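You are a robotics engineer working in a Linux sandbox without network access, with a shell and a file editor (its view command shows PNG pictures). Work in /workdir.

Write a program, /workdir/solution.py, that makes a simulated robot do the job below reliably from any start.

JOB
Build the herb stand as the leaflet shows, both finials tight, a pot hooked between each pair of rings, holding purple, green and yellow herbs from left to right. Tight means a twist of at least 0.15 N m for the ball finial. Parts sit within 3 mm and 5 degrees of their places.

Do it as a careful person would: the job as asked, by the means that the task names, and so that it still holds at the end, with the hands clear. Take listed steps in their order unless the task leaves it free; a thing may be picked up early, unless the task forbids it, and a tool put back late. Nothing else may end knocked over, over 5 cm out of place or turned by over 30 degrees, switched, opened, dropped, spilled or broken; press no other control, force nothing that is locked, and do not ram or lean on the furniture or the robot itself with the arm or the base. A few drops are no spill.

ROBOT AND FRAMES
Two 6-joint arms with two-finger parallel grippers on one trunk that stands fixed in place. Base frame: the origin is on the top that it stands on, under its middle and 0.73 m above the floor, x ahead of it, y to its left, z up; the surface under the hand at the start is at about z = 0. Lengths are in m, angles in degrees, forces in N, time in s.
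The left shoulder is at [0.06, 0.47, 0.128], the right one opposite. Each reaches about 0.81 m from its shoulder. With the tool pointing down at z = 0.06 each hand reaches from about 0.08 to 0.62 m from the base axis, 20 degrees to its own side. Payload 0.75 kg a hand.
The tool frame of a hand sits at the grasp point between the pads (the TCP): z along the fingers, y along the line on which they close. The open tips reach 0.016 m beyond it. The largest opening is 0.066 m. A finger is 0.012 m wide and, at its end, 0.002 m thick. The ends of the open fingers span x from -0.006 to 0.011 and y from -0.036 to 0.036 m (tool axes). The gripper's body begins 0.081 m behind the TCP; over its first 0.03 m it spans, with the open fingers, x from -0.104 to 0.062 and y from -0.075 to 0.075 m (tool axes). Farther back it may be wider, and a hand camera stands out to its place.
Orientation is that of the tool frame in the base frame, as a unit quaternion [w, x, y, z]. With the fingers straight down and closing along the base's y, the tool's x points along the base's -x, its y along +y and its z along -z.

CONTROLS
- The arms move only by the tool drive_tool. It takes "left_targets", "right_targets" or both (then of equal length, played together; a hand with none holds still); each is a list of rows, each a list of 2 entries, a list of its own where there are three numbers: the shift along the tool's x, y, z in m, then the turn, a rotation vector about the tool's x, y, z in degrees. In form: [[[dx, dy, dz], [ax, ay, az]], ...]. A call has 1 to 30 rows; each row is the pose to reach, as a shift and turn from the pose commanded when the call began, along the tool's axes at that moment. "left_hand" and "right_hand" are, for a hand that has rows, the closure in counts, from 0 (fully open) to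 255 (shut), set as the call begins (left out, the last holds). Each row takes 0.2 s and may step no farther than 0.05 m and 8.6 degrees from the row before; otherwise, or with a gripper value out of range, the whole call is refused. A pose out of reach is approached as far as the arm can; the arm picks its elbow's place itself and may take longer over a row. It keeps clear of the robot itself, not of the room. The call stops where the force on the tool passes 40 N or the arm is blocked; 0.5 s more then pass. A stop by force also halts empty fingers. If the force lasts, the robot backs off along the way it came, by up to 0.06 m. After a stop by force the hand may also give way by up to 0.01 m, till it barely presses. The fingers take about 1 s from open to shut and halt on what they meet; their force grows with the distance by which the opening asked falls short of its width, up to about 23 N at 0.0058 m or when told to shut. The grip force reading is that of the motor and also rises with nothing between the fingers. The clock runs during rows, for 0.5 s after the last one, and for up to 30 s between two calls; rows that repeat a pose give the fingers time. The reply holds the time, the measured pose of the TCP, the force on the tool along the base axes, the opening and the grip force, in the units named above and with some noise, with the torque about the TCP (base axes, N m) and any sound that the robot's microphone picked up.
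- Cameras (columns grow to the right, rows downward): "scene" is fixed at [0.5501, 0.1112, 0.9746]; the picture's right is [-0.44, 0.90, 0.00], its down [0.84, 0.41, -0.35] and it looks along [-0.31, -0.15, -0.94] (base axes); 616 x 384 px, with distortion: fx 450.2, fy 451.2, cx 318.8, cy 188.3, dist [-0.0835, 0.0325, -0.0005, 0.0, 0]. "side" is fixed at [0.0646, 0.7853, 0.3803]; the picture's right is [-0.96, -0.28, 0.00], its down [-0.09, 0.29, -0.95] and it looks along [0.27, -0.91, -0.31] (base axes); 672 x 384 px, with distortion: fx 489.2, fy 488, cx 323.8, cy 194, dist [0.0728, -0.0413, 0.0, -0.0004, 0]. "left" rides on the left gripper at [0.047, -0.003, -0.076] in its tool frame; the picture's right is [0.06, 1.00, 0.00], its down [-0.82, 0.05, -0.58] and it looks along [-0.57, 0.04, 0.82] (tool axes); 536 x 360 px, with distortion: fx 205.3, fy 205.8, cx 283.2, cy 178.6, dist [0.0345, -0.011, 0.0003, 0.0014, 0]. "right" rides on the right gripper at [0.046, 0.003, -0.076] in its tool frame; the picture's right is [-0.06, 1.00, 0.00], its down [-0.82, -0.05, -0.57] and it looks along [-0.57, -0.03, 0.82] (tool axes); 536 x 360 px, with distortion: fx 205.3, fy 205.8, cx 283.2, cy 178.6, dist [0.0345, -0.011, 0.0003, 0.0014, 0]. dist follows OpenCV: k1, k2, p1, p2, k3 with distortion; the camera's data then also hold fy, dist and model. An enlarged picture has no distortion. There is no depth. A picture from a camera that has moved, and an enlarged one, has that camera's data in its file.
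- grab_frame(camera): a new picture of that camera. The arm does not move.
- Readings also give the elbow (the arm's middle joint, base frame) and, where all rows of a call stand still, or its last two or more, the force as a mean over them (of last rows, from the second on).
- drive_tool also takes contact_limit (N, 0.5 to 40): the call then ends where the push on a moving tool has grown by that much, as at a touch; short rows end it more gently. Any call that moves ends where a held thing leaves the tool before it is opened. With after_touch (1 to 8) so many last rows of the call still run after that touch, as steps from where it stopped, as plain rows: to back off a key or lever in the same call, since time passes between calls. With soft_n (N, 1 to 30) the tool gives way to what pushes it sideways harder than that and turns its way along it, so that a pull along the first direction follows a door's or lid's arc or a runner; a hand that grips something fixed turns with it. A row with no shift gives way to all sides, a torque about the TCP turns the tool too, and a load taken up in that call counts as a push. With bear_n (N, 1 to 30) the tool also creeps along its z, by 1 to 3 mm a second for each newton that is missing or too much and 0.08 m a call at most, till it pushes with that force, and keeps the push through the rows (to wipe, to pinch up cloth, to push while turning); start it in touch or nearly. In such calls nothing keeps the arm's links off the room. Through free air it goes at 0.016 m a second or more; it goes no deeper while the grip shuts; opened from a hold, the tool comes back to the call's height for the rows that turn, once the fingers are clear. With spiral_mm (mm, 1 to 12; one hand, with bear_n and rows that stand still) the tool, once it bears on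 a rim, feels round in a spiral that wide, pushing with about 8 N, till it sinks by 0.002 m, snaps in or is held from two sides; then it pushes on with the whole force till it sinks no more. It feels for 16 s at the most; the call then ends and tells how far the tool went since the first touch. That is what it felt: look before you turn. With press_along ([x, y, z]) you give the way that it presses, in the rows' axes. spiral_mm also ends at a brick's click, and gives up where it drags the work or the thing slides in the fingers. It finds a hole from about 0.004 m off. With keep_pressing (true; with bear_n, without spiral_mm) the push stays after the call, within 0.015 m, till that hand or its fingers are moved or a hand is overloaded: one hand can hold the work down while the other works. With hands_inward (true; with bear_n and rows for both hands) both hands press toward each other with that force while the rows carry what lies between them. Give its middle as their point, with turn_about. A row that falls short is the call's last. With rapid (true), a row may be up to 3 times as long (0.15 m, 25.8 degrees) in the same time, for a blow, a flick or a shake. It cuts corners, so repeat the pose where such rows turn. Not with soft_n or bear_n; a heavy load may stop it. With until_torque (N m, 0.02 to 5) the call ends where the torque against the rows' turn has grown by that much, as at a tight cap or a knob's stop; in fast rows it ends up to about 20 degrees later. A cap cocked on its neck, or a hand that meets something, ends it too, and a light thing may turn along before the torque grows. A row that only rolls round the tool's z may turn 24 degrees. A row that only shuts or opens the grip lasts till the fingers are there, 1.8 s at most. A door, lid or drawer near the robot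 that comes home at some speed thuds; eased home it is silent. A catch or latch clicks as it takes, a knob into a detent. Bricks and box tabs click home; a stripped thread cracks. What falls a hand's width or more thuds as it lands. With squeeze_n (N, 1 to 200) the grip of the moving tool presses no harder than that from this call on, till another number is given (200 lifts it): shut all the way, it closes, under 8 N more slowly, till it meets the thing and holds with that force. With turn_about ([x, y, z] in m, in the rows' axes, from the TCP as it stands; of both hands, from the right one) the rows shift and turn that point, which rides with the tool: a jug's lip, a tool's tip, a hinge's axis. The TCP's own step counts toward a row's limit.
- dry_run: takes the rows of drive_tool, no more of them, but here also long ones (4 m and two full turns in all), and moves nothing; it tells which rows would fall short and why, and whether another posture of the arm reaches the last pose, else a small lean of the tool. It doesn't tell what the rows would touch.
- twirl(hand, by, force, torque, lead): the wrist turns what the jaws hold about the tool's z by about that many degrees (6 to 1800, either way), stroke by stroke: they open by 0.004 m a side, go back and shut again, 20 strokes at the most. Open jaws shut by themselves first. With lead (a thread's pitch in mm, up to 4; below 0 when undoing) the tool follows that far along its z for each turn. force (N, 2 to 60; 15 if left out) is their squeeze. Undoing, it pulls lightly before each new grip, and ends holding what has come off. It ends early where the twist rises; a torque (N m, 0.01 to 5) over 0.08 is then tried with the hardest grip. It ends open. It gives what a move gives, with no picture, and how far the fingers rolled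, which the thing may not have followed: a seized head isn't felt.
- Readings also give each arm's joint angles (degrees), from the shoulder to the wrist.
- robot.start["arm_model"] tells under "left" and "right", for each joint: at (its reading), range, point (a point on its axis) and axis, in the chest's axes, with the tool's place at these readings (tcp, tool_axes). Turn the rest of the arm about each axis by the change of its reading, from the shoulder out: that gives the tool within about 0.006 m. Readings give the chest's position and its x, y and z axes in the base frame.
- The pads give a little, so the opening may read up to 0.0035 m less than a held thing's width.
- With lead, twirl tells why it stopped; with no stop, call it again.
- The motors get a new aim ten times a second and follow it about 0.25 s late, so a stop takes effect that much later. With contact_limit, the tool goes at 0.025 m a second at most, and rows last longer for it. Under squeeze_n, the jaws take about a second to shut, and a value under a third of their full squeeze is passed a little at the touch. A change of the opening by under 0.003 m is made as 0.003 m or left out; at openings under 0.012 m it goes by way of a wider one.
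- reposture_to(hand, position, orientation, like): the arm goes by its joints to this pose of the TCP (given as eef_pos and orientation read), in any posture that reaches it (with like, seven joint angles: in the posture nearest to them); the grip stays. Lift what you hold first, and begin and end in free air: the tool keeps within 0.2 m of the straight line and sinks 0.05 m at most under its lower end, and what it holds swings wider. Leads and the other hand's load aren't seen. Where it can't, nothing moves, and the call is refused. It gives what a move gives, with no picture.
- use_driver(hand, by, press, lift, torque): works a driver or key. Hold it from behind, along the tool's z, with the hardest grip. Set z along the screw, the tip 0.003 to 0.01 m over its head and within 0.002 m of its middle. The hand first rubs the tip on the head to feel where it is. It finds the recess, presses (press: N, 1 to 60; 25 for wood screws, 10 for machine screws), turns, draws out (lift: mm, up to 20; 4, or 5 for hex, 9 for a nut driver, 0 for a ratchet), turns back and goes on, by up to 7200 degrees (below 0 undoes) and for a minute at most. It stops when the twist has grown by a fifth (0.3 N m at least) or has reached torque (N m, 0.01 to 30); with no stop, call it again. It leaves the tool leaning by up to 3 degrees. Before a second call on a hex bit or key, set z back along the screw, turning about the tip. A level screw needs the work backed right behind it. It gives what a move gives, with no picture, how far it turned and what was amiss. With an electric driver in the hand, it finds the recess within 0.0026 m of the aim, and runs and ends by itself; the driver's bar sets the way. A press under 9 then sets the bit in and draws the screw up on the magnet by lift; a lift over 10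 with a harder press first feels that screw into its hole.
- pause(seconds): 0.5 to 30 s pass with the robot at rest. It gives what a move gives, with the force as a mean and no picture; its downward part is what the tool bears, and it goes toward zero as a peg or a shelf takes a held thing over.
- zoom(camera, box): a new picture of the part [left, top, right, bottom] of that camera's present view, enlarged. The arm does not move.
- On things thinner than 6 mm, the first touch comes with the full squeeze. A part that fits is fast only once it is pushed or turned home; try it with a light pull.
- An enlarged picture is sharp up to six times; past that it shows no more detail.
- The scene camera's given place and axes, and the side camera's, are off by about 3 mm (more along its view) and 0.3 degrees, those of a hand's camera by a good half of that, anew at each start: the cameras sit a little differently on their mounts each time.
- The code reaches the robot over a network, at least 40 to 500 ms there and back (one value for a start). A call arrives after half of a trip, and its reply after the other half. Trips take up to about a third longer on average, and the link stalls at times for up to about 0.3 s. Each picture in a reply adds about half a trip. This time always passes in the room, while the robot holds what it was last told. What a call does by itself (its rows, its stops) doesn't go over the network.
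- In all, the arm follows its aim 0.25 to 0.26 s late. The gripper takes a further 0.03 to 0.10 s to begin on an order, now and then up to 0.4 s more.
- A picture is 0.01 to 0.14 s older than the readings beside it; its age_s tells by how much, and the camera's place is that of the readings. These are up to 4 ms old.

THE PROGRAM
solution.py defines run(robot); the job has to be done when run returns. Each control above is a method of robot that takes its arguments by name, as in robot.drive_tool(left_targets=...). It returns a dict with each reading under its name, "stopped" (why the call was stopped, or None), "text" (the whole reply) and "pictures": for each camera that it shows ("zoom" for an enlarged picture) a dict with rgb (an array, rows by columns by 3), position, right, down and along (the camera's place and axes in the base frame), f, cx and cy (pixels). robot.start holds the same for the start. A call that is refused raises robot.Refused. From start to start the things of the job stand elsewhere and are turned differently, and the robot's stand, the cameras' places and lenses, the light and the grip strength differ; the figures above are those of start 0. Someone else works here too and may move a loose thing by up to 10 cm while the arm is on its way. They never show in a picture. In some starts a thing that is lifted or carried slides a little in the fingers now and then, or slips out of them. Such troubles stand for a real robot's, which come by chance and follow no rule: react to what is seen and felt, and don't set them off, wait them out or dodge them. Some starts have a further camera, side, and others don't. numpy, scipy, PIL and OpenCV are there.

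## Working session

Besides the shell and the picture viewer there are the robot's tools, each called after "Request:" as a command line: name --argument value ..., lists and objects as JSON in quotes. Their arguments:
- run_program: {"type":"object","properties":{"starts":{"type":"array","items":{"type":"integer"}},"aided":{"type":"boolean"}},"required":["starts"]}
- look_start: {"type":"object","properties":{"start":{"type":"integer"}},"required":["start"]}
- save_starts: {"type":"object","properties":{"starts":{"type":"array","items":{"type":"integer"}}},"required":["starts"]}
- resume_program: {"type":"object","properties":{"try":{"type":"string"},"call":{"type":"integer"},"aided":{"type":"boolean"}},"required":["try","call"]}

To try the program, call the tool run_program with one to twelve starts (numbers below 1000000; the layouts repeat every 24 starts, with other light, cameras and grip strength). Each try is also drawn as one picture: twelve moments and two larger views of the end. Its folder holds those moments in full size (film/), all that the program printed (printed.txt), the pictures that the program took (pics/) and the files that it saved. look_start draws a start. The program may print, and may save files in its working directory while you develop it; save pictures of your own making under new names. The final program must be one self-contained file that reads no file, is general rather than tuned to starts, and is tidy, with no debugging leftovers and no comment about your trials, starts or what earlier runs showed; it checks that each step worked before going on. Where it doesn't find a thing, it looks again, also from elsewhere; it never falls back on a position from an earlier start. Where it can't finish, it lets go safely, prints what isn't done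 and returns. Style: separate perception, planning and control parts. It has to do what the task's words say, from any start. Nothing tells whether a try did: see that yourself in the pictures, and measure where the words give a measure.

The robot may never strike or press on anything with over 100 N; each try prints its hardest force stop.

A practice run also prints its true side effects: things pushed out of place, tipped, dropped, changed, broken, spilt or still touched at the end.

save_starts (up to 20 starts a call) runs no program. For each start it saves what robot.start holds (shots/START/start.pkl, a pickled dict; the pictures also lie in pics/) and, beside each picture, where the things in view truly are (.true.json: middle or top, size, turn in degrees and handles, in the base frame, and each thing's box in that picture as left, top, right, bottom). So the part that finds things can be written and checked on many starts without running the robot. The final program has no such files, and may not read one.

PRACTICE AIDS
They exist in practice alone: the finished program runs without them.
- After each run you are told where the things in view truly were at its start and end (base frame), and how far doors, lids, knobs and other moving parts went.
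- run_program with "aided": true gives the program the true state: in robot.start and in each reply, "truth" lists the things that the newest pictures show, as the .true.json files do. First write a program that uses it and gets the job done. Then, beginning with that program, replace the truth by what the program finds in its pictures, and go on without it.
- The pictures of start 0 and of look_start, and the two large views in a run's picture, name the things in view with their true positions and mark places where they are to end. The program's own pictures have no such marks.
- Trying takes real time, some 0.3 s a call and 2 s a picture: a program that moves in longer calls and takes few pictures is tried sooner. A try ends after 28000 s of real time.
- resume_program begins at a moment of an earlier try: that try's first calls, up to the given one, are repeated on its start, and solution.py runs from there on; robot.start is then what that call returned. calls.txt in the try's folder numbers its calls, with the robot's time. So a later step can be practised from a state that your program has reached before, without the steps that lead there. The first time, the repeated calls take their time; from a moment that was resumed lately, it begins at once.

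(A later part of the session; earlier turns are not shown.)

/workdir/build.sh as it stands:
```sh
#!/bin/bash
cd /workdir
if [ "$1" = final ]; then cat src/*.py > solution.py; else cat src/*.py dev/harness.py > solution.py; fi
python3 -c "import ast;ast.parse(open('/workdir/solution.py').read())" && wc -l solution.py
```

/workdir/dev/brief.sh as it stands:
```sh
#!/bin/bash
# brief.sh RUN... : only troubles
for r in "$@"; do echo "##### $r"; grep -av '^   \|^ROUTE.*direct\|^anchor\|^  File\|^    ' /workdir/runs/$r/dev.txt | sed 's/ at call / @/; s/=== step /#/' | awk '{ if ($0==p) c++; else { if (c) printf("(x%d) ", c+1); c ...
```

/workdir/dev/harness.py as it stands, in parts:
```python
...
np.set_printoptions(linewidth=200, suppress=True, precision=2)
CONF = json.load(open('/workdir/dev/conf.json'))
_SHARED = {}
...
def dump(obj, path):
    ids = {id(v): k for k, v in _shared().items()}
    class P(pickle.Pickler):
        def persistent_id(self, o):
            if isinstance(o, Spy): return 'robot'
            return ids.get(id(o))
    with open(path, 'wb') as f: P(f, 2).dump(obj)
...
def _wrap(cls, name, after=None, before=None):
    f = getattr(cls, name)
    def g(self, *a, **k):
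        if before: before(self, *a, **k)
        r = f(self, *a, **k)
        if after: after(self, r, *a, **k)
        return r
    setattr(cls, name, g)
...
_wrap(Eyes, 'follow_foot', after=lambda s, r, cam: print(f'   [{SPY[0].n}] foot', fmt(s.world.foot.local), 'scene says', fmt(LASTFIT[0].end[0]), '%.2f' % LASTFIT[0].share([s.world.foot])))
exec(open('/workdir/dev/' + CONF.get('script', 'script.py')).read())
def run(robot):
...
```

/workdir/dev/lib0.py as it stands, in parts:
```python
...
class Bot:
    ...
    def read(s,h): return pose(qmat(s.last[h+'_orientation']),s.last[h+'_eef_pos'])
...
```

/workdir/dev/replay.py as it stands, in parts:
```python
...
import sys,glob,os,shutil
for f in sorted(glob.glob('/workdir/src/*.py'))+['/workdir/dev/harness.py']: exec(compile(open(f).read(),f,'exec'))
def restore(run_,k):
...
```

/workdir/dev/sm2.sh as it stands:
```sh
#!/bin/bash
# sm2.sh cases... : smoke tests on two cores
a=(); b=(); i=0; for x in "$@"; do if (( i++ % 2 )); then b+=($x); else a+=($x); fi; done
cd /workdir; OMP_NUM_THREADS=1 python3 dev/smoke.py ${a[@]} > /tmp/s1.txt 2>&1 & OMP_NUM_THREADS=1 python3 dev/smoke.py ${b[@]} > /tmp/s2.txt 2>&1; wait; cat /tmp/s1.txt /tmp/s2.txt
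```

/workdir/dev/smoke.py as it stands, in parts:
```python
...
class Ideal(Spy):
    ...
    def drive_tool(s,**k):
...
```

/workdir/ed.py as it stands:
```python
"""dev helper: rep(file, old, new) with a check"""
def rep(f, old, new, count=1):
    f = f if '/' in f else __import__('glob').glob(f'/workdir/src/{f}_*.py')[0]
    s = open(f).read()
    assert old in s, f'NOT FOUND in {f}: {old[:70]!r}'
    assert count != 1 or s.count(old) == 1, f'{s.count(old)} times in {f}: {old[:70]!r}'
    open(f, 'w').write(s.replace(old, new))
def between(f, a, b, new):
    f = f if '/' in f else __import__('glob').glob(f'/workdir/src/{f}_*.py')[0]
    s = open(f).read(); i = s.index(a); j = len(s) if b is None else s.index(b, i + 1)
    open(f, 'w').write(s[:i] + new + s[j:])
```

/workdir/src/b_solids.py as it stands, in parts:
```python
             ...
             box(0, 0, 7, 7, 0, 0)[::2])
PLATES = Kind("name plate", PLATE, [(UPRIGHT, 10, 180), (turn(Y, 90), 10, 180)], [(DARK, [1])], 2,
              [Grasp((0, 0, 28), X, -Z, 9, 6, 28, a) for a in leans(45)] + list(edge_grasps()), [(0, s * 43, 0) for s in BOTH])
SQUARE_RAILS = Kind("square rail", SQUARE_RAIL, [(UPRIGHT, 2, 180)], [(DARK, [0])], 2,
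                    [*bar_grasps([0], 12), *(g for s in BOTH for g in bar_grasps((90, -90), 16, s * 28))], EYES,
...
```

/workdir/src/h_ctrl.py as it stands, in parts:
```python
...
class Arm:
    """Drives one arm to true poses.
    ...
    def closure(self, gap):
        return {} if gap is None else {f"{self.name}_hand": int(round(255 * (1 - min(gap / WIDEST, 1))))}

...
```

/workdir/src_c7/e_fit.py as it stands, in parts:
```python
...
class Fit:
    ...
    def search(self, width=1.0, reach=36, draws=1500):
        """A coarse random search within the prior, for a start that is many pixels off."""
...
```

```bash
cd /workdir; cat src/f_eyes.py
```

```text
def hue_maps(view, bodies):
    """How well each pixel goes with each hue, leaving out what known things cover."""
    columns, rows = view.size.astype(int)
    grid = np.stack(np.meshgrid(np.arange(1, columns, 3), np.arange(1, rows, 3)), -1)
    depth, tone = cast(view.camera.world[:3, 3], view.ray(grid).reshape(-1, 3), bodies)
    tone, coarse = tone.reshape(grid.shape[:2]), view.sample(grid)
    paper = coarse[tone == WHITE] if np.sum(tone == WHITE) > 60 else coarse.reshape(-1, 3)
    paper = paper[paper.min(1) >= np.percentile(paper.min(1), 50 if np.sum(tone == WHITE) > 60 else 90)]
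    colour = (view.smooth + 4) / (np.median(paper, 0) + 4).astype(np.float32)
    r, g, b = np.moveaxis(np.log(colour), -1, 0)
    light = colour.max(-1)

    def above(value, low, high):
        return np.clip((value - low) / (high - low), 0, 1)

    maps = {"purple": above(b - g, 0.15, 0.35), "yellow": above(g - b, 0.6, 0.8) * above(g - r, -0.3, -0.2) * above(light, 0.4, 0.6),
            "green": above(g - r, 0.0, 0.15) * above(g - b, 0.15, 0.35), "dark": above(light, 0.6, 0.42),
            "brown": above(r - g, 0.15, 0.25) * above(light, 0.25, 0.35) * above(light, 1.0, 0.85), "brass": above(r - b, 0.5, 0.8),
            "grey": above(np.abs(r - b), 0.3, 0.2) * above(light, 0.85, 0.55) * above(light, 0.1, 0.2)}
    grain = 2 * int(np.clip(0.004 * view.f[0] / np.median(np.append(depth[np.isfinite(depth)], 1)) + 0.5, 1, 20)) + 1
    uneven = cv2.morphologyEx(g, cv2.MORPH_GRADIENT, cv2.getStructuringElement(cv2.MORPH_ELLIPSE, (grain, grain)))
    maps["shiny"] = above(np.abs(r - b), 0.3, 0.2) * above(light, 0.22, 0.4) * above(uneven, 0.08, 0.2)
    maps["leaf"] = np.maximum.reduce([maps["purple"], maps["yellow"], maps["green"]])
    maps["leaf"] = np.maximum(cv2.dilate(maps["leaf"], np.ones((2, 2), np.uint8)), 0.4 * maps["dark"])
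    bare = np.isin(tone, (WHITE, PINE, BROWN)).astype(np.uint8)
    bare = cv2.resize(bare, None, fx=3, fy=3, interpolation=cv2.INTER_NEAREST)
    bare = np.pad(bare, ((0, 2), (0, 2)), "edge")[:rows, :columns]
    return {hue: (image * bare).astype(np.float32) for hue, image in maps.items()}


def stencil(view, kind, hues, placed):
    """Masks of a kind's hues and of a halo round them, and where its middle lies in them."""
    pixels, depth = view.project(apply(placed, np.vstack([kind.shape.points, kind.shape.middle])))
    halo = max(2, int(round(0.005 * view.f[0] / depth[-1])))
    corner = np.round(pixels[-1] - pixels.min(0)).astype(int) + halo + 1
    pixels = pixels - pixels[-1] + corner
    label = np.zeros(np.ceil(pixels.max(0)[::-1]).astype(int) + halo + 2, np.uint8)
    first = np.cumsum([0] + [len(s.points) for s in kind.shape.solids])
    for k in np.argsort([-depth[a:b].mean() for a, b in zip(first, first[1:])]):
        hull = cv2.convexHull(np.round(pixels[first[k]:first[k + 1]] * 8).astype(np.int32))
        cv2.fillConvexPoly(label, hull, int(kind.shape.tones[k]) + 1, shift=3)
    masks = {hue: np.isin(label, [t + 1 for t, h in hues.items() if h == hue]) for hue in set(hues.values())}
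    inner = np.logical_or.reduce(list(masks.values()))
    ring = (cv2.dilate(inner.astype(np.uint8), np.ones((2 * halo + 1,) * 2, np.uint8)) > 0) & ~inner
    return masks, ring, corner


def sweep(view, kind, look, maps, world, near, radius):
    """Poses, best first, at which a kind's silhouette covers its hues and is ringed by others; those at one spot share a rank."""
    eye, found, (hues, rests) = view.camera.world[:3, 3], [], look
    tile, pad = int(min(view.f[0] * 0.16, view.size[0] / 2)), int(view.size.max())
    maps = {hue: np.pad(maps[hue], (pad, pad + tile)) for hue in set(hues.values())}
    any_hue = np.maximum.reduce(list(maps.values()))

    def land(pixel, rest):
        ray, height = view.ray(pixel), apply(rest, kind.shape.middle)[2]
        spot = eye + ray * (height - eye[2]) / min(ray[2], -1e-3)
        return eye + ray * (height + world.floor(spot, kind) - eye[2]) / min(ray[2], -1e-3)

    def put(rest, yaw, spot):
        turned = pose(rotation=turn(Z, yaw)) @ rest
        return shifted(turned, spot - apply(turned, kind.shape.middle))

    for left, top in itertools.product(range(0, int(view.size[0]), tile), range(0, int(view.size[1]), tile)):
        if any_hue[pad + top:pad + top + tile, pad + left:pad + left + tile].sum() < 8:
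            continue
        for rest, headings in ((kind.rests[k], kind.headings[k]) for k in rests):
            spot = land((left + tile / 2, top + tile / 2), rest)
            away = np.linalg.norm(spot - eye)
            if np.linalg.norm((spot - near)[:2]) > radius + 0.15 * away or spot[2] > eye[2] - 0.2 * away or away < 0.1:
                continue
            for yaw in headings:
                masks, ring, corner = stencil(view, kind, hues, put(rest, yaw, spot))
                if max(ring.shape) > pad or not ring.any():
                    continue
                x, y = pad + left - corner[0], pad + top - corner[1]
                window = np.s_[y:y + tile + ring.shape[0] - 1, x:x + tile + ring.shape[1] - 1]
                total = sum(mask.sum() for mask in masks.values())
                score = sum(cv2.matchTemplate(maps[hue][window], np.float32(mask / total), cv2.TM_CCORR) for hue, mask in masks.items())
                score = score - 0.8 * cv2.matchTemplate(any_hue[window], np.float32(ring / ring.sum()), cv2.TM_CCORR)
                for _ in range(4):
                    _, best, _, at = cv2.minMaxLoc(score)
                    cv2.circle(score, at, min(ring.shape) // 2, 0, -1)
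                    if best > 0.2:
                        found.append((best, rest, yaw, (left + at[0], top + at[1])))
    kept, ranks = [], itertools.count()
    for _, rest, yaw, pixel in sorted(found, key=lambda f: -f[0])[:600]:
        spot = land(pixel, rest)
        rivals = [k for k in kept if np.linalg.norm((k[2] - spot)[:2]) < 0.03]
        if world.on_table(spot) and np.linalg.norm((spot - near)[:2]) < radius and len(rivals) < 4:
            if not any(k[3] is rest and abs(wrap(k[4] - yaw)) < 25 for k in rivals):
                kept.append((rivals[0][0] if rivals else next(ranks), put(rest, yaw, spot), spot, rest, yaw))
    return [k[:2] for k in kept]


def guess(view, kind, maps, world, near, radius, most=None):
    """Likely poses of a kind, taken in turn from each of its looks."""
    ranked = [entry for look in kind.looks for entry in sweep(view, kind, look, maps, world, near, radius)[:most]]
    return [placed for _, placed in sorted(ranked, key=lambda entry: entry[0])]


def best_fit(view, kind, guesses, bodies):
    """Fits a kind from each guessed pose; gives the best part and how well it fits, from 0 to 1."""
    best, best_merit, matched, expected = None, -np.inf, 0, 1
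    for placed in guesses:
        part = Part(kind, placed)
        part.doubt_on_floor(4, 3 if kind in RAILS else 12, rocking=2)
        fit = Fit([view], bodies + [part], [part], [part]).search(draws=600).refine((5, 3, 2))
        if fit.expected.get(part, 0) >= 15 and fit.merit(part) > best_merit:
            best, best_merit, matched, expected = part, fit.merit(part), fit.matched[part], fit.expected[part]
    unhidden = 0 if best is None else len(Outline(view, [b for b in bodies if b.shape is TABLE] + [best], [best]).points)
    return best, matched / max(expected, 0.7 * unhidden)


def recognise(view, kind, guesses, world):
    """The part that fits a view best, from guessed poses and then from the poses that look like the best of them."""
    part, share = best_fit(view, kind, guesses, world.bodies())
    if part is None or share < 0.25:
        return part, share
    others = [part.local @ likeness for likeness in kind.likenesses]
    if kind in RAILS or (kind in (POSTS, PLATES) and not part.upright):
        others = [world.lay(kind, other, view.camera.world[:3, 3]) for other in others or [part.local]]
    return best_fit(view, kind, [part.local] + others, world.bodies()) if others else (part, share)


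def has_hues(view, maps, part):
    """Whether most of a part's silhouette shows the hues of its kind."""
    pixels = view.project(apply(part.world, part.kind.skin))[0]
    return np.max([view.sample(pixels, maps[hue]) for hues, _ in part.kind.looks for hue in hues.values()], axis=0).mean() > 0.55


def bloom(view, maps, part):
    """The shares of purple and of yellow in a herb's foliage."""
    pixels = view.project(apply(part.world, lathe([(8, 90), (14, 80), (14, 70), (4, 96)]) * MM))[0]
    return {hue: float(view.sample(pixels, maps[hue]).mean()) for hue in ("purple", "yellow")}


def has_rings(view, maps, rail):
    """Whether brass shows on a rail's bar at most of the places where the round rail has its rings."""
    bands = np.array([lathe([(4.5, d) for d in np.arange(-4, 4.1, 0.5)], 1, (0, s * y, 0), 8) for s in BOTH for y in RINGS]) * MM
    brass = view.sample(view.project(apply(rail.world, bands))[0], maps["brass"])
    return np.sum(np.percentile(brass, 95, axis=1) > 0.5) >= 4


def lettered_side_up(view, plate):
    """The pose of a plate that lies flat, with its top toward the edge to which the lettering is nearer."""
    def brightness(placed):
        face = [(3 * np.sign(placed[2, 0]), y, z) for y in np.arange(-32, 32, 0.5) for z in range(21, 30, 2)]
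        return view.sample(view.project(apply(placed, np.array(face) * MM))[0]).mean()

    return max((plate.world, plate.world @ pose(2 * PLATE.middle, turn(X, 180))), key=brightness)


class Eyes:
    """Takes pictures and keeps the world's model in step with them."""

    SURE = 0.6

    def __init__(self, robot, world):
        self.robot, self.world, self.whole = robot, world, {}
        self.disproved, self.agreement = [], 0.0
        for name, picture in robot.start["pictures"].items():
            camera = world.limbs[name].camera if name in HANDS else Node(camera_pose(picture), spread(3.5, 0.35))
            self.whole[name] = View(picture, camera)

    def shoot(self, camera, around=None):
        """A new view from a camera, enlarged round some points if they are given."""
        whole = self.whole[camera]
        if around is None:
            picture = self.robot.grab_frame(camera=camera)["pictures"][camera]
        else:
            pixels = np.clip(whole.project(around)[0], 0, whole.size)
            size = whole.size * np.clip(np.max((np.ptp(pixels, axis=0) + 14) / whole.size), 1 / 6, 0.9)
            corner = np.clip((pixels.min(0) + pixels.max(0) - size) / 2, 0, whole.size - size)
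            picture = self.robot.zoom(camera=camera, box=np.round(np.r_[corner, corner + size]).astype(int).tolist())["pictures"]["zoom"]
        if camera in HANDS:
            self.world.limbs[camera].note_camera(camera_pose(picture))
        return View(picture, whole.camera)

    def faces(self, camera, point):
        """Whether a point lies well within a camera's picture."""
        pixel, depth = self.whole[camera].project(point)
        return depth > 0.03 and self.whole[camera].inside(pixel, 8)

    def find_mounts(self):
        """Finds where each hand's camera really sits, from the fingers in its first picture."""
        for hand, limb in self.world.limbs.items():
            fit = Fit([self.whole[hand]], list(limb.fingers.values()), [limb.camera]).search().refine()
            if fit.share() < 0.5:
                fit.undo()

    def find_board(self, camera):
        """Looks for the foot on its board, and makes the board the anchor."""
        world, view = self.world, self.shoot(camera)
        bodies = world.bodies()
        mover = world.limbs[camera].hand if camera in HANDS else view.camera
        best, best_share = None, self.SURE
        for placed in guess(view, FOOT_KIND, hue_maps(view, bodies), world, X * 0.3, 0.3, 4):
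            board = Node(pose(placed[:3, 3] * [1, 1, 0], turn(Z, wrap(heading(placed[:3, 0]), 180))), spread((9, 9, 0), (0, 0, 3)), shape=BOARD)
            foot = Node(np.eye(4), spread((2, 2, 0), (0, 0, 0.5)), board, FOOT)
            fit = Fit([view], bodies + [board, foot], [board, mover], [board, foot]).search().search(0.3).refine()
            if fit.share() > best_share:
                best, best_share = (board, foot, mover.local), fit.share()
            mover.local = fit.start[1]
        if best:
            world.anchor(*best[:2])
            if camera not in HANDS:
                mover.local, mover.cov = best[2], spread(1.0, 0.08)
        return best is not None

    def find_leaflet(self, views):
        world, best, best_merit = self.world, None, 20
        for x, y in itertools.product((0.24, 0.28), np.arange(-0.15, 0.16, 0.05)):
            leaflet = Node(world.board.world @ pose((x, y, 0)), spread((15, 25, 0), (0, 0.5, 3)), shape=LEAFLET)
            fit = Fit(views, world.bodies() + [leaflet], [leaflet], [leaflet]).search(draws=600).refine((5, 3, 2))
            if fit.merit(leaflet) > best_merit:
                best, best_merit = leaflet, fit.merit(leaflet)
        world.leaflet = best
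        return best is not None

    def orient(self, views, mover):
        """Moves a hand or a fixed camera till the board and the foot lie right in its views."""
        world = self.world
        marks, start, rng = [world.board, world.foot], mover.local, np.random.default_rng(0)
        best, best_matched, best_share = start, 0, 0.0
        for attempt in range(10):
            mover.local = start
            fit = Fit(views, world.bodies(), [mover], marks)
            mover.local = nudge(start, rng.multivariate_normal(np.zeros(6), mover.cov) * min(attempt, 1.5))
            fit.search(1.0 if attempt < 3 else 2.0).refine((6, 4, 3))
            if sum(fit.matched.values()) > best_matched:
                best, best_matched, best_share = mover.local, sum(fit.matched.values()), fit.share()
            if best_share > 0.72 or sum(fit.expected.values()) < 30:
                break
        found = best_share > 0.45 and best_matched >= 25
        mover.local = best if found else start
        return found

    def look(self, hands, focus=(), close_ups=()):
        """Looks with the hands' cameras, and enlarged round points with any camera.

        Corrects the hands, the cameras and the parts in focus, and gives the parts that were seen.
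        The share of their outlines that was found is kept as the agreement.
        """
        world = self.world
        limbs = [world.limbs[hand] for hand in hands]
        views = [self.shoot(hand) for hand in hands] + [self.shoot(camera, points) for camera, points in close_ups]
        cameras = list({self.whole[camera].camera for camera, _ in close_ups if camera not in HANDS})
        before = {node: node.local for node in [limb.hand for limb in limbs] + list(focus)}
        for limb, view in zip(limbs, views):
            self.orient([view], limb.hand)
        seen = [part for part in focus if self.follow(views, part)]
        free = [limb.hand for limb in limbs] + seen
        world.foot.cov = spread((0.3, 0.3, 0), (0, 0, 0.05))
        fit = Fit(views, world.bodies(), free + cameras + [world.foot], [world.board, world.foot] + seen)
        fit.start[:len(free)] = [before[node] for node in free]
        fit.refine((4, 3, 2))
        self.agreement = fit.share(seen)
        for limb in limbs:
            limb.learn(limb.hand.local, fit.cov_of(limb.hand))
        for part in seen:
            part.cov = fit.cov_of(part)
        for camera in cameras:
            camera.cov = fit.cov_of(camera) + spread(0.1, 0.005)
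        return seen

    def follow(self, views, part):
        """Fits a part near where it is thought to be; leaves it as it was if it isn't there."""
        start = part.local
        for width in (1.0, 2.5):
            fit = Fit(views, self.world.bodies(), [part], [part]).search(width).refine((6, 4, 3))
            if fit.share() > self.SURE and fit.matched[part] >= 12:
                return True
            part.local = start
        return False

    def reconsider(self, camera, part):
        """Compares a part, in an enlarged picture, with the poses that look like its own, and takes the best."""
        view = self.shoot(camera, part.corners(0.03))
        best, _ = best_fit(view, part.kind, [part.world @ likeness for likeness in part.kind.likenesses], self.world.bodies([part]))
        if best is not None and apart(best.world, part.world)[1] > 10:
            part.put(best.world)

    def presence(self, camera, part):
        """The share of a part's outline that an enlarged picture shows where it should be; None if it is hidden."""
        view = self.shoot(camera, part.corners())
        fit = Fit([view], self.world.bodies([part]) + [part], [part], [part]).search(draws=300).refine((5, 3, 2))
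        fit.undo()
        return fit.share() if fit.expected.get(part, 0) >= 30 else None

    def follow_foot(self, camera):
        """Finds the foot anew if it has been pushed over the board."""
        world, foot = self.world, self.world.foot
        view = self.shoot(camera, apply(foot.world, FOOT.points * 1.3))
        foot.cov = spread((4, 4, 0), (0, 0, 1.5))
        fit = Fit([view], world.bodies(), [foot, view.camera], [world.board, foot]).search().refine()
        found = foot.local
        fit.undo()
        distance, angle = apart(foot.local, found)
        if fit.share([foot]) > self.SURE and (distance > 0.002 or angle > 0.7):
            foot.local = found

    def doubted(self, camera, part):
        """Whether this camera has reported such a part there before, and a closer look did not bear it out."""
        return any(old.spotter == camera and old.kind is part.kind and np.linalg.norm(old.middle - part.middle) < 0.008
                   for old in self.disproved)

    def spot(self, camera, view, kind, count, near, radius):
        """Finds up to so many more parts of a kind in a view, each checked in an enlarged picture."""
        world, tries = self.world, count + 4 + len(kind.looks)

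        guesses = guess(view, kind, hue_maps(view, world.bodies()), world, near, radius)
        while guesses and count and tries:
            middle, tries = apply(guesses[0], kind.shape.middle), tries - 1
            here = [np.linalg.norm((apply(g, kind.shape.middle) - middle)[:2]) < 0.025 for g in guesses]
            rivals, guesses = list(itertools.compress(guesses, here))[:2], [g for g, h in zip(guesses, here) if not h]
            points = apply(rivals[0], kind.shape.points)
            close = self.shoot(camera, np.concatenate([points, middle + np.kron([[1], [-1]], np.eye(3)) * 0.05]))
            maps = hue_maps(close, world.bodies())
            rivals += guess(close, kind, maps, world, middle, 0.02 if kind in RAILS else 0.035, 3)
            part, share = recognise(close, kind, rivals, world)
            if share < self.SURE or not has_hues(close, maps, part) or self.doubted(camera, part):
                continue
            if clearance(apply(part.world, kind.skin)[None], 0.0, world.things([world.table]))[0] < -0.0045:
                continue
            if kind in RAILS and has_rings(close, maps, part) != (kind is ROUND_RAILS):
                continue
            if kind is PLATES:
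                part.put(lettered_side_up(close, part))
            part.spotter, part.bloom = camera, bloom(close, maps, part) if kind is HERBS else None
            world.parts.append(part)
            count -= 1
            guesses = [g for g in guesses if clearance(apply(g, kind.shape.middle)[None], 0.0, [part]) > 0.012]
```

```bash
cd /workdir; python3 - <<'EOF'
exec(open('ed.py').read())
rep('/workdir/dev/harness.py', "exec(open('/workdir/dev/' + CONF", '''import re as _re
_m = _re.search(r'start(\\d+)', os.getcwd()); DROPS = [list(d) for d in CONF.get('drops', {}).get(_m.group(1) if _m else '', [])]; PLAYS = [0]
_wrap(Handler, 'carry', after=lambda *a: PLAYS.__setitem__(0, 0))
_play = Arm.play
def _play2(self, aims, **options):
    held = self.limb.held
    if held is not None and not options:
        for d in DROPS:
            if d[0] == held.kind.name and d[1] == PLAYS[0]:
                if len(d) > 3 and d[3]: d[3] -= 1; break
                DROPS.remove(d); _play(self, aims[:max(1, int(d[2] * len(aims)))])
                print(f'INJECT DROP [{SPY[0].n}] {held.name} at {np.round(held.middle * 1000)}')
                for gap, n in ((held.grasp.width + .024, 4), (0, 6)): self.robot.drive_tool(**{f'{self.name}_targets': [[[0, 0, 0], [0, 0, 0]]] * n}, **self.closure(gap))
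                return _play(self, [self.aim])
        PLAYS[0] += 1
    return _play(self, aims, **options)
Arm.play = _play2
exec(open('/workdir/dev/' + CONF''')
import json
json.dump({'drops': {
 '48': [['post',0,1.0],['pot',1,.5],['herb',1,.5]],
 '50': [['name plate',1,.5],['finial',1,.6],['herb',0,1.0,1]],
 '52': [['square rail',1,.5],['pot',0,1.0,1]],
 '53': [['round rail',1,.6],['post',1,.6,1]],
 '55': [['pot',1,.8,1],['herb',1,.85,1],['finial',0,1.0]],
 '58': [['post',1,.3],['name plate',0,1.0],['round rail',0,1.0]],
 '59': [['square rail',1,.9],['pot',1,.3,2],['herb',1,.3,2]]}}, open('dev/conf.json','w'))
EOF
./build.sh; dev/sm2.sh 1 6; head -3 runs/027_start25/printed.txt; grep -a "cwd\|getcwd" -r runs/027_start25/dev.txt | head -2
```

```text
2635 solution.py
--- 1 None cpu 27 t 735
--- 6 None cpu 38 t 778
ROUTE yellow herb at [ 221. -487.   23.] tilt 86 spare 1.0: ('right', 11, 9.5, 'via [177. -96.  27.] tilt 86')
```

```bash
cd /workdir; grep -ah 'File "' runs/*/dev.txt runs/*/printed.txt | sort | uniq -c | sort -rn | head -4; grep -al "getcwd" dev/*.py runs/*/solution.py 2>/dev/null | head
```

```text
     12   File "solution.py", line 2262, in run
     10   File "<string>", line 5, in script
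      4   File "<string>", line 4, in compare
      4   File "<string>", line 20, in script
dev/harness.py
runs/005_start24/solution.py
```

```bash
cd /workdir; grep -a "getcwd" runs/005_start24/solution.py; grep -a "start24\|/tmp\|/workdir" runs/005_start24/printed.txt runs/005_start24/dev.txt 2>/dev/null | head -3
```

```text
    print(os.getcwd(), os.path.exists('/workdir/NOTES.md'), os.cpu_count())
runs/005_start24/printed.txt:/workdir/runs/005_start24 True 2
```

Request:
run_program --starts '[25,27,30,32,33,48,50,52,53,55,58,59]' --aided true

```text
start 25: the program ran to its end; ended at 1270 s after 942 calls; force stops 0; side effects: none; picture: runs/029_start25/film.png
truly, at the start (base frame, m): name plate middle [0.375, -0.033, 0.026], turned -90.0 degrees; square post middle [0.34, -0.258, 0.086], turned -90.0 degrees; square rail middle [0.154, -0.06, 0.026], turned 88.0 degrees; hanging pot middle [0.316, 0.281, 0.049], turned 31.0 degrees; round rail middle [0.106, -0.033, 0.024], turned -90.0 degrees; purple lavender bunch middle [0.194, -0.376, 0.06], turned -176.0 degrees; yellow camomile bunch middle [0.334, -0.382, 0.06], turned 61.0 degrees; hanging pot middle [0.211, 0.287, 0.049], turned -90.0 degrees; green basil bunch middle [0.097, -0.297, 0.06], turned -82.0 degrees; square post middle [0.34, 0.192, 0.086], turned -90.0 degrees; hanging pot middle [0.166, 0.192, 0.049], turned -90.0 degrees; ball finial middle [0.26, 0.192, 0.027], turned -90.0 degrees; ball finial middle [0.26, -0.258, 0.027], turned -90.0 degrees; leaflet middle [0.521, 0.057, 0.133], turned -89.0 degrees; herb stand foot middle [0.26, -0.033, 0.032], turned -90.0 degrees; white work board middle [0.24, -0.033, 0.017], turned -90.0 degrees
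truly, at the end (base frame, m): name plate middle [0.22, -0.032, 0.046], turned -90.0 degrees; square post middle [0.284, -0.178, 0.106], turned -3.0 degrees; square rail middle [0.285, -0.032, 0.105], turned 90.0 degrees; hanging pot middle [0.258, -0.034, 0.133], turned -90.0 degrees; round rail middle [0.284, -0.033, 0.166], turned -90.0 degrees; purple lavender bunch middle [0.248, 0.057, 0.148], turned -41.0 degrees; yellow camomile bunch middle [0.246, -0.118, 0.148], turned 45.0 degrees; hanging pot middle [0.258, -0.119, 0.133], turned -90.0 degrees; green basil bunch middle [0.247, -0.034, 0.148], turned -37.0 degrees; square post middle [0.285, 0.112, 0.106], turned 177.0 degrees; hanging pot middle [0.258, 0.055, 0.133], turned -90.0 degrees; ball finial middle [0.284, 0.112, 0.192], turned -137.0 degrees; ball finial middle [0.284, -0.178, 0.192], turned -94.0 degrees

start 27: the program ran to its end; ended at 1580 s after 986 calls; force stops 0; side effects: none; picture: runs/029_start27/film.png
truly, at the start (base frame, m): name plate middle [0.425, -0.033, 0.026], turned -90.0 degrees; square post middle [0.39, -0.258, 0.086], turned -90.0 degrees; square rail middle [0.214, -0.033, 0.026], turned -90.0 degrees; hanging pot middle [0.376, 0.287, 0.049], turned -90.0 degrees; round rail middle [0.156, -0.033, 0.024], turned -90.0 degrees; purple lavender bunch middle [0.145, -0.354, 0.06], turned -89.0 degrees; yellow camomile bunch middle [0.43, -0.357, 0.06], turned -52.0 degrees; hanging pot middle [0.261, 0.287, 0.049], turned -90.0 degrees; green basil bunch middle [0.137, -0.281, 0.06], turned 159.0 degrees; square post middle [0.39, 0.192, 0.086], turned -90.0 degrees; hanging pot middle [0.216, 0.192, 0.049], turned -90.0 degrees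; ball finial middle [0.31, 0.192, 0.027], turned -90.0 degrees; ball finial middle [0.298, -0.275, 0.021], turned -80.0 degrees; herb stand foot middle [0.31, -0.033, 0.032], turned -90.0 degrees; white work board middle [0.29, -0.033, 0.017], turned -90.0 degrees; leaflet middle [0.576, -0.045, 0.133], turned -93.0 degrees
truly, at the end (base frame, m): name plate middle [0.27, -0.032, 0.046], turned -90.0 degrees; square post middle [0.333, -0.178, 0.106], turned -2.0 degrees; square rail middle [0.334, -0.033, 0.105], turned -90.0 degrees; hanging pot middle [0.306, -0.122, 0.133], turned -90.0 degrees; round rail middle [0.332, -0.033, 0.166], turned -90.0 degrees; purple lavender bunch middle [0.297, 0.055, 0.147], turned 31.0 degrees; yellow camomile bunch middle [0.294, -0.121, 0.147], turned -67.0 degrees; hanging pot middle [0.306, -0.035, 0.133], turned -90.0 degrees; green basil bunch middle [0.294, -0.036, 0.147], turned 98.0 degrees; square post middle [0.334, 0.112, 0.106], turned 178.0 degrees; hanging pot middle [0.307, 0.054, 0.133], turned -90.0 degrees; ball finial middle [0.332, 0.113, 0.192], turned -123.0 degrees; ball finial middle [0.332, -0.179, 0.193], turned 174.0 degrees

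start 30: the program ran to its end; ended at 1765 s after 1173 calls; force stops 0; side effects: none; picture: runs/029_start30/film.png
truly, at the start (base frame, m): name plate middle [0.375, -0.033, 0.026], turned -90.0 degrees; square post middle [0.34, -0.258, 0.086], turned -90.0 degrees; square rail middle [0.164, -0.033, 0.026], turned -90.0 degrees; hanging pot middle [0.326, 0.287, 0.049], turned -90.0 degrees; round rail middle [0.106, -0.033, 0.024], turned -90.0 degrees; purple lavender bunch middle [0.494, -0.341, 0.022], turned 82.0 degrees; yellow camomile bunch middle [0.221, -0.487, 0.022], turned -179.0 degrees; hanging pot middle [0.211, 0.287, 0.049], turned -90.0 degrees; green basil bunch middle [0.203, -0.268, 0.06], turned 120.0 degrees; square post middle [0.34, 0.192, 0.086], turned -90.0 degrees; hanging pot middle [0.166, 0.192, 0.049], turned -90.0 degrees; ball finial middle [0.26, 0.192, 0.027], turned -90.0 degrees; ball finial middle [0.26, -0.258, 0.027], turned -90.0 degrees; leaflet middle [0.524, 0.02, 0.133], turned -93.0 degrees; herb stand foot middle [0.26, -0.033, 0.032], turned -90.0 degrees; white work board middle [0.24, -0.033, 0.017], turned -90.0 degrees
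truly, at the end (base frame, m): name plate middle [0.22, -0.032, 0.046], turned -90.0 degrees; square post middle [0.285, -0.178, 0.106], turned -3.0 degrees; square rail middle [0.285, -0.032, 0.105], turned -90.0 degrees; hanging pot middle [0.258, -0.119, 0.133], turned -90.0 degrees; round rail middle [0.285, -0.032, 0.166], turned -90.0 degrees; purple lavender bunch middle [0.249, 0.055, 0.148], turned 39.0 degrees; yellow camomile bunch middle [0.247, -0.117, 0.148], turned -56.0 degrees; hanging pot middle [0.258, -0.032, 0.133], turned -90.0 degrees; green basil bunch middle [0.248, -0.033, 0.148], turned 30.0 degrees; square post middle [0.285, 0.112, 0.106], turned -93.0 degrees; hanging pot middle [0.258, 0.056, 0.133], turned -90.0 degrees; ball finial middle [0.285, 0.112, 0.192], turned -137.0 degrees; ball finial middle [0.284, -0.178, 0.192], turned 84.0 degrees

start 32: the program ran to its end; ended at 2089 s after 1123 calls; force stops 0; side effects: none; picture: runs/029_start32/film.png
truly, at the start (base frame, m): name plate middle [0.475, 0.017, 0.026], turned -90.0 degrees; square post middle [0.44, -0.208, 0.086], turned -90.0 degrees; square rail middle [0.264, 0.017, 0.026], turned -90.0 degrees; hanging pot middle [0.426, 0.337, 0.049], turned -90.0 degrees; round rail middle [0.206, 0.017, 0.024], turned -90.0 degrees; purple lavender bunch middle [0.474, -0.287, 0.06], turned 179.0 degrees; yellow camomile bunch middle [0.462, -0.425, 0.022], turned -175.0 degrees; hanging pot middle [0.298, 0.326, 0.049], turned 88.0 degrees; green basil bunch middle [0.28, -0.314, 0.06], turned -170.0 degrees; square post middle [0.44, 0.242, 0.086], turned -90.0 degrees; hanging pot middle [0.266, 0.242, 0.049], turned -90.0 degrees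; ball finial middle [0.36, 0.242, 0.027], turned -90.0 degrees; ball finial middle [0.36, -0.208, 0.027], turned -90.0 degrees; herb stand foot middle [0.36, 0.017, 0.032], turned -90.0 degrees; white work board middle [0.34, 0.017, 0.017], turned -90.0 degrees; leaflet middle [0.623, -0.066, 0.133], turned -93.0 degrees
truly, at the end (base frame, m): name plate middle [0.32, 0.017, 0.046], turned -90.0 degrees; square post middle [0.384, -0.128, 0.106], turned -2.0 degrees; square rail middle [0.384, 0.018, 0.105], turned -90.0 degrees; hanging pot middle [0.357, -0.07, 0.133], turned -90.0 degrees; round rail middle [0.384, 0.018, 0.166], turned -90.0 degrees; purple lavender bunch middle [0.348, 0.106, 0.148], turned 149.0 degrees; yellow camomile bunch middle [0.347, -0.069, 0.147], turned -65.0 degrees; hanging pot middle [0.357, 0.017, 0.133], turned -90.0 degrees; green basil bunch middle [0.347, 0.015, 0.147], turned 143.0 degrees; square post middle [0.384, 0.163, 0.106], turned -93.0 degrees; hanging pot middle [0.358, 0.105, 0.133], turned -90.0 degrees; ball finial middle [0.384, 0.163, 0.192], turned -108.0 degrees; ball finial middle [0.383, -0.128, 0.192], turned -88.0 degrees

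start 33: the program ran to its end; ended at 1581 s after 1151 calls; force stops 0; side effects: none; picture: runs/029_start33/film.png
truly, at the start (base frame, m): name plate middle [0.375, 0.017, 0.026], turned -90.0 degrees; square post middle [0.34, -0.208, 0.086], turned -90.0 degrees; square rail middle [0.164, 0.017, 0.026], turned -90.0 degrees; hanging pot middle [0.304, 0.337, 0.049], turned -172.0 degrees; round rail middle [0.106, 0.017, 0.024], turned -90.0 degrees; purple lavender bunch middle [0.122, -0.34, 0.06], turned 59.0 degrees; yellow camomile bunch middle [0.268, -0.341, 0.06], turned -126.0 degrees; hanging pot middle [0.211, 0.337, 0.049], turned -90.0 degrees; green basil bunch middle [0.109, -0.245, 0.06], turned 45.0 degrees; square post middle [0.34, 0.242, 0.086], turned -90.0 degrees; hanging pot middle [0.166, 0.242, 0.049], turned -90.0 degrees; ball finial middle [0.26, 0.242, 0.027], turned -90.0 degrees; ball finial middle [0.253, -0.22, 0.021], turned 12.0 degrees; herb stand foot middle [0.26, 0.017, 0.032], turned -90.0 degrees; white work board middle [0.24, 0.017, 0.017], turned -90.0 degrees; leaflet middle [0.512, 0.029, 0.133], turned -89.0 degrees
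truly, at the end (base frame, m): name plate middle [0.22, 0.017, 0.046], turned -90.0 degrees; square post middle [0.285, -0.128, 0.106], turned -3.0 degrees; square rail middle [0.285, 0.017, 0.105], turned -90.0 degrees; hanging pot middle [0.258, -0.071, 0.133], turned -90.0 degrees; round rail middle [0.284, 0.017, 0.166], turned -90.0 degrees; purple lavender bunch middle [0.248, 0.107, 0.148], turned -151.0 degrees; yellow camomile bunch middle [0.248, -0.071, 0.147], turned -156.0 degrees; hanging pot middle [0.258, 0.019, 0.133], turned -90.0 degrees; green basil bunch middle [0.248, 0.019, 0.148], turned -122.0 degrees; square post middle [0.285, 0.162, 0.106], turned 177.0 degrees; hanging pot middle [0.258, 0.107, 0.133], turned -90.0 degrees; ball finial middle [0.284, 0.162, 0.192], turned -122.0 degrees; ball finial middle [0.284, -0.128, 0.192], turned 163.0 degrees

start 48: the simulator could not run this start; take another

start 50: the program ran to its end; ended at 2475 s after 1788 calls; force stops 0; side effects: none; picture: runs/029_start50/film.png
truly, at the start (base frame, m): name plate middle [0.475, -0.033, 0.026], turned -90.0 degrees; square post middle [0.44, -0.258, 0.086], turned -90.0 degrees; square rail middle [0.264, -0.033, 0.026], turned -90.0 degrees; hanging pot middle [0.432, 0.299, 0.049], turned -104.0 degrees; round rail middle [0.206, -0.033, 0.024], turned -90.0 degrees; purple lavender bunch middle [0.452, -0.339, 0.06], turned 145.0 degrees; yellow camomile bunch middle [0.26, -0.272, 0.06], turned 80.0 degrees; hanging pot middle [0.319, 0.29, 0.049], turned -132.0 degrees; green basil bunch middle [0.227, -0.385, 0.06], turned -140.0 degrees; square post middle [0.44, 0.192, 0.086], turned -90.0 degrees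; hanging pot middle [0.266, 0.192, 0.049], turned -90.0 degrees; ball finial middle [0.38, 0.203, 0.021], turned 5.0 degrees; ball finial middle [0.36, -0.258, 0.027], turned -90.0 degrees; herb stand foot middle [0.36, -0.033, 0.032], turned -90.0 degrees; white work board middle [0.34, -0.033, 0.017], turned -90.0 degrees; leaflet middle [0.631, 0.008, 0.133], turned -92.0 degrees
truly, at the end (base frame, m): name plate middle [0.403, -0.03, 0.046], turned -90.0 degrees; square post middle [0.385, -0.178, 0.106], turned -90.0 degrees; square rail middle [0.264, -0.033, 0.026], turned -90.0 degrees; hanging pot middle [0.432, 0.299, 0.049], turned -104.0 degrees; round rail middle [0.206, -0.033, 0.024], turned -90.0 degrees; purple lavender bunch middle [0.452, -0.339, 0.06], turned 145.0 degrees; yellow camomile bunch middle [0.26, -0.272, 0.06], turned 80.0 degrees; hanging pot middle [0.319, 0.29, 0.049], turned -132.0 degrees; green basil bunch middle [0.227, -0.385, 0.06], turned -140.0 degrees; square post middle [0.385, 0.112, 0.106], turned -180.0 degrees; hanging pot middle [0.266, 0.192, 0.049], turned -90.0 degrees; ball finial middle [0.38, 0.203, 0.021], turned 5.0 degrees; ball finial middle [0.36, -0.258, 0.027], turned -90.0 degrees

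start 52: the simulator could not run this start; take another

start 53: the program ran to its end; ended at 2573 s after 930 calls; force stops 0; side effects: none; picture: runs/029_start53/film.png
truly, at the start (base frame, m): name plate middle [0.425, 0.017, 0.026], turned -90.0 degrees; square post middle [0.39, -0.208, 0.086], turned -90.0 degrees; square rail middle [0.214, 0.017, 0.026], turned -90.0 degrees; hanging pot middle [0.376, 0.337, 0.049], turned -90.0 degrees; round rail middle [0.156, 0.017, 0.024], turned -90.0 degrees; purple lavender bunch middle [0.305, -0.322, 0.06], turned -172.0 degrees; yellow camomile bunch middle [0.421, -0.314, 0.06], turned -49.0 degrees; hanging pot middle [0.261, 0.337, 0.049], turned -90.0 degrees; green basil bunch middle [0.168, -0.338, 0.06], turned -108.0 degrees; square post middle [0.39, 0.242, 0.086], turned -90.0 degrees; hanging pot middle [0.216, 0.242, 0.049], turned -90.0 degrees; ball finial middle [0.31, 0.242, 0.027], turned -90.0 degrees; ball finial middle [0.31, -0.208, 0.027], turned -90.0 degrees; herb stand foot middle [0.31, 0.017, 0.032], turned -90.0 degrees; white work board middle [0.29, 0.017, 0.017], turned -90.0 degrees; leaflet middle [0.571, 0.032, 0.133], turned -88.0 degrees
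truly, at the end (base frame, m): name plate middle [0.27, 0.017, 0.046], turned -90.0 degrees; square post middle [0.335, -0.128, 0.106], turned 180.0 degrees; square rail middle [0.335, 0.018, 0.105], turned -90.0 degrees; hanging pot middle [0.376, 0.337, 0.049], turned -90.0 degrees; round rail middle [0.237, 0.003, 0.016], turned -90.0 degrees; purple lavender bunch middle [0.305, -0.322, 0.06], turned -172.0 degrees; yellow camomile bunch middle [0.421, -0.314, 0.06], turned -49.0 degrees; hanging pot middle [0.261, 0.337, 0.049], turned -90.0 degrees; green basil bunch middle [0.168, -0.338, 0.06], turned -108.0 degrees; square post middle [0.335, 0.163, 0.106], turned -180.0 degrees; hanging pot middle [0.216, 0.242, 0.049], turned -90.0 degrees; ball finial middle [0.31, 0.242, 0.027], turned -90.0 degrees; ball finial middle [0.05, -0.234, 0.019], turned -30.0 degrees

start 55: the program ran to its end; ended at 6813 s after 2440 calls; force stops 0; side effects: none; picture: runs/029_start55/film.png
truly, at the start (base frame, m): name plate middle [0.425, 0.017, 0.026], turned -90.0 degrees; square post middle [0.39, -0.208, 0.086], turned -90.0 degrees; square rail middle [0.214, 0.017, 0.026], turned -90.0 degrees; hanging pot middle [0.374, 0.318, 0.049], turned 25.0 degrees; round rail middle [0.156, 0.017, 0.024], turned -90.0 degrees; purple lavender bunch middle [0.438, -0.283, 0.06], turned 9.0 degrees; yellow camomile bunch middle [0.206, -0.287, 0.06], turned -158.0 degrees; hanging pot middle [0.261, 0.337, 0.049], turned -90.0 degrees; green basil bunch middle [0.035, -0.272, 0.022], turned -85.0 degrees; square post middle [0.39, 0.242, 0.086], turned -90.0 degrees; hanging pot middle [0.216, 0.242, 0.049], turned -90.0 degrees; ball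 finial middle [0.31, 0.242, 0.027], turned -90.0 degrees; ball finial middle [0.31, -0.208, 0.027], turned -90.0 degrees; herb stand foot middle [0.31, 0.017, 0.032], turned -90.0 degrees; white work board middle [0.29, 0.017, 0.017], turned -90.0 degrees; leaflet middle [0.563, -0.018, 0.133], turned -91.0 degrees
truly, at the end (base frame, m): name plate middle [0.27, 0.017, 0.046], turned -90.0 degrees; square post middle [0.335, -0.128, 0.106], turned -3.0 degrees; square rail middle [0.335, 0.017, 0.105], turned -90.0 degrees; hanging pot middle [0.08, -0.143, 0.022], turned -160.0 degrees; round rail middle [0.335, 0.018, 0.166], turned -90.0 degrees; purple lavender bunch middle [0.438, -0.283, 0.06], turned 9.0 degrees; yellow camomile bunch middle [0.206, -0.287, 0.06], turned -158.0 degrees; hanging pot middle [0.308, 0.018, 0.133], turned -90.0 degrees; green basil bunch middle [0.035, -0.272, 0.022], turned -85.0 degrees; square post middle [0.335, 0.162, 0.106], turned 177.0 degrees; hanging pot middle [0.308, 0.105, 0.134], turned -90.0 degrees; ball finial middle [0.335, 0.162, 0.192], turned -41.0 degrees; ball finial middle [0.334, -0.128, 0.192], turned -93.0 degrees

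start 58: the program ran to its end; ended at 5897 s after 1800 calls; force stops 7, the hardest at 52 N; side effects: none; picture: runs/029_start58/film.png
truly, at the start (base frame, m): name plate middle [0.425, 0.017, 0.026], turned -90.0 degrees; square post middle [0.39, -0.208, 0.086], turned -90.0 degrees; square rail middle [0.214, 0.017, 0.026], turned -90.0 degrees; hanging pot middle [0.376, 0.337, 0.049], turned -90.0 degrees; round rail middle [0.156, 0.017, 0.024], turned -90.0 degrees; purple lavender bunch middle [0.184, -0.231, 0.06], turned -101.0 degrees; yellow camomile bunch middle [0.166, -0.315, 0.06], turned 138.0 degrees; hanging pot middle [0.277, 0.348, 0.049], turned -178.0 degrees; green basil bunch middle [0.44, -0.294, 0.06], turned -128.0 degrees; square post middle [0.39, 0.242, 0.086], turned -90.0 degrees; hanging pot middle [0.216, 0.242, 0.049], turned -90.0 degrees; ball finial middle [0.31, 0.242, 0.027], turned -90.0 degrees; ball finial middle [0.31, -0.208, 0.027], turned -90.0 degrees; herb stand foot middle [0.31, 0.017, 0.032], turned -90.0 degrees; white work board middle [0.29, 0.017, 0.017], turned -90.0 degrees; leaflet middle [0.565, -0.03, 0.133], turned -90.0 degrees
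truly, at the end (base frame, m): name plate middle [0.425, 0.016, 0.026], turned -90.0 degrees; square post middle [0.39, -0.209, 0.086], turned -90.0 degrees; square rail middle [0.214, 0.016, 0.026], turned -90.0 degrees; hanging pot middle [0.411, 0.401, 0.025], turned -22.0 degrees; round rail middle [0.156, 0.016, 0.024], turned -90.0 degrees; purple lavender bunch middle [0.184, -0.232, 0.06], turned -101.0 degrees; yellow camomile bunch middle [0.166, -0.316, 0.06], turned 138.0 degrees; hanging pot middle [0.278, 0.348, 0.049], turned -178.0 degrees; green basil bunch middle [0.44, -0.295, 0.06], turned -128.0 degrees; square post middle [0.406, 0.515, 0.01], turned -33.0 degrees; hanging pot middle [0.216, 0.241, 0.049], turned -90.0 degrees; ball finial middle [0.31, 0.241, 0.027], turned -90.0 degrees; ball finial middle [0.31, -0.209, 0.027], turned -90.0 degrees

start 59: the program ran to its end; ended at 3025 s after 1117 calls; force stops 1, the hardest at 40 N; side effects: none; picture: runs/029_start59/film.png
truly, at the start (base frame, m): name plate middle [0.375, 0.017, 0.026], turned -90.0 degrees; square post middle [0.34, -0.208, 0.086], turned -90.0 degrees; square rail middle [0.164, 0.017, 0.026], turned -90.0 degrees; hanging pot middle [0.326, 0.337, 0.049], turned -90.0 degrees; round rail middle [0.106, 0.017, 0.024], turned -90.0 degrees; purple lavender bunch middle [0.254, -0.43, 0.022], turned -159.0 degrees; yellow camomile bunch middle [0.282, -0.284, 0.06], turned 50.0 degrees; hanging pot middle [0.211, 0.337, 0.049], turned -90.0 degrees; green basil bunch middle [0.116, -0.26, 0.06], turned 71.0 degrees; square post middle [0.34, 0.242, 0.086], turned -90.0 degrees; hanging pot middle [0.166, 0.242, 0.049], turned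 -90.0 degrees; ball finial middle [0.273, 0.25, 0.022], turned 113.0 degrees; ball finial middle [0.26, -0.208, 0.027], turned -90.0 degrees; herb stand foot middle [0.26, 0.017, 0.032], turned -90.0 degrees; leaflet middle [0.538, 0.074, 0.133], turned -90.0 degrees; white work board middle [0.24, 0.017, 0.017], turned -90.0 degrees
truly, at the end (base frame, m): name plate middle [0.201, 0.02, 0.046], turned -88.0 degrees; square post middle [0.271, -0.122, 0.106], turned -88.0 degrees; square rail middle [0.267, 0.023, 0.105], turned -88.0 degrees; hanging pot middle [0.325, 0.337, 0.049], turned -90.0 degrees; round rail middle [0.106, 0.017, 0.024], turned -90.0 degrees; purple lavender bunch middle [0.254, -0.43, 0.022], turned -159.0 degrees; yellow camomile bunch middle [0.282, -0.284, 0.06], turned 50.0 degrees; hanging pot middle [0.21, 0.337, 0.049], turned -90.0 degrees; green basil bunch middle [0.116, -0.26, 0.06], turned 71.0 degrees; square post middle [0.262, 0.168, 0.106], turned -88.0 degrees; hanging pot middle [0.165, 0.242, 0.049], turned -90.0 degrees; ball finial middle [0.275, 0.251, 0.021], turned 39.0 degrees; ball finial middle [0.26, -0.208, 0.027], turned -90.0 degrees
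```

```bash
cd /workdir; cp -r src src_c8; dev/brief.sh 029_start25 029_start27 029_start30 029_start32 029_start33 | cut -c1-170; ls runs | grep 029; tail -5 runs/029_start48/dev.txt runs/029_start52/dev.txt 2>/dev/null | cut -c1-200
```

```text
##### 029_start25
#1 @40 | #2 @95 | #3 @169 | #4 @250 | #5 @362 | #6 @451 | #7 @558 | #8 @657 | #9 @706 | #10 @756 | #11 @803 | #12 @855 | #13 @899 | 
UNDONE ()
calls 942 t 1269.7 real 2935 {'drive_tool': 1452, 'grab_frame': 243, 'zoom': 400}
##### 029_start27
#1 @33 | #2 @99 | #3 @156 | #4 @216 | 
square rail: something holds the right hand back
#5 @342 | #6 @400 | #7 @511 | 
ROUTE finial at [ 298. -269.   21.] tilt 87 spare 1.0: ('right', 12, 7.8, 'via [203. -12.  21.] tilt 87')
ROUTE finial at [190. -21.  21.] tilt 87 spare 1.0: ('right', 3, 4.8, 'via [190. -25.   8.] tilt 0')
#8 @719 | #9 @767 | #10 @815 | #11 @865 | #12 @911 | #13 @949 | 
UNDONE ()
calls 986 t 1579.8 real 3396 {'drive_tool': 1780, 'grab_frame': 290, 'zoom': 474}
##### 029_start30
#1 @33 | #2 @91 | #3 @150 | #4 @394 | #5 @479 | #6 @568 | #7 @670 | #8 @787 | #9 @839 | #10 @886 | 
pot: something holds the left hand back
ROUTE pot held [333. 419. 276.] tilt 15 spare 1.0: ('left', 31, 2.8, 'via [ 129. -128.    8.] tilt 0')
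#11 @999 | 
ROUTE purple herb at [ 495. -337.   23.] tilt 86 spare 1.0: ('right', 0, 6.1, 'via [176.  35.  27.] tilt 86')
#12 @1067 | #13 @1107 | 
ROUTE yellow herb at [ 221. -485.   23.] tilt 86 spare 1.0: ('right', 0, 8.8, 'via [176.  35.  27.] tilt 86')
UNDONE ()
calls 1173 t 1764.7 real 3967 {'drive_tool': 2203, 'grab_frame': 326, 'zoom': 510}
##### 029_start32
#1 @32 | #2 @103 | #3 @155 | #4 @284 | #5 @405 | #6 @509 | #7 @613 | #8 @727 | 
pot: the pot is not to be seen in the left hand
(x2) 
ROUTE pot held [337. 480. 284.] tilt 7 spare 1.0: ('left', 72, 2.6, 'via [231.  15.   8.] tilt 0')
pot: the pot is not where it was
SEARCH [827] {'pot': 1}
#9 @879 | #10 @935 | #11 @984 | #12 @1027 | #13 @1063 | 
ROUTE yellow herb at [ 464. -429.   23.] tilt 86 spare 1.0: ('right', 12, 6.4, 'via [ 138. -147.   19.] tilt 86')
UNDONE ()
calls 1123 t 2088.5 real 4189 {'drive_tool': 2310, 'grab_frame': 409, 'zoom': 616}
##### 029_start33
#1 @31 | #2 @98 | #3 @163 | #4 @346 | #5 @464 | #6 @570 | #7 @675 | 
ROUTE finial at [ 254. -224.   21.] tilt 88 spare 1.0: ('right', 0, 8.8, 'via [ 142. -104.   21.] tilt 87')
ROUTE finial at [143. -87.  21.] tilt 87 spare 1.0: ('right', 2, 5.2, 'via [142. -85.   8.] tilt 0')
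#8 @866 | 
pot: the pot is not where it was
SEARCH [885] {'pot': 1}
#9 @927 | #10 @975 | #11 @1025 | #12 @1067 | #13 @1113 | 
UNDONE ()
calls 1151 t 1580.6 real 3550 {'drive_tool': 2074, 'grab_frame': 273, 'zoom': 394}
029_start25
029_start27
029_start30
029_start32
029_start33
029_start48
029_start50
029_start52
029_start53
029_start55
029_start58
029_start59
```

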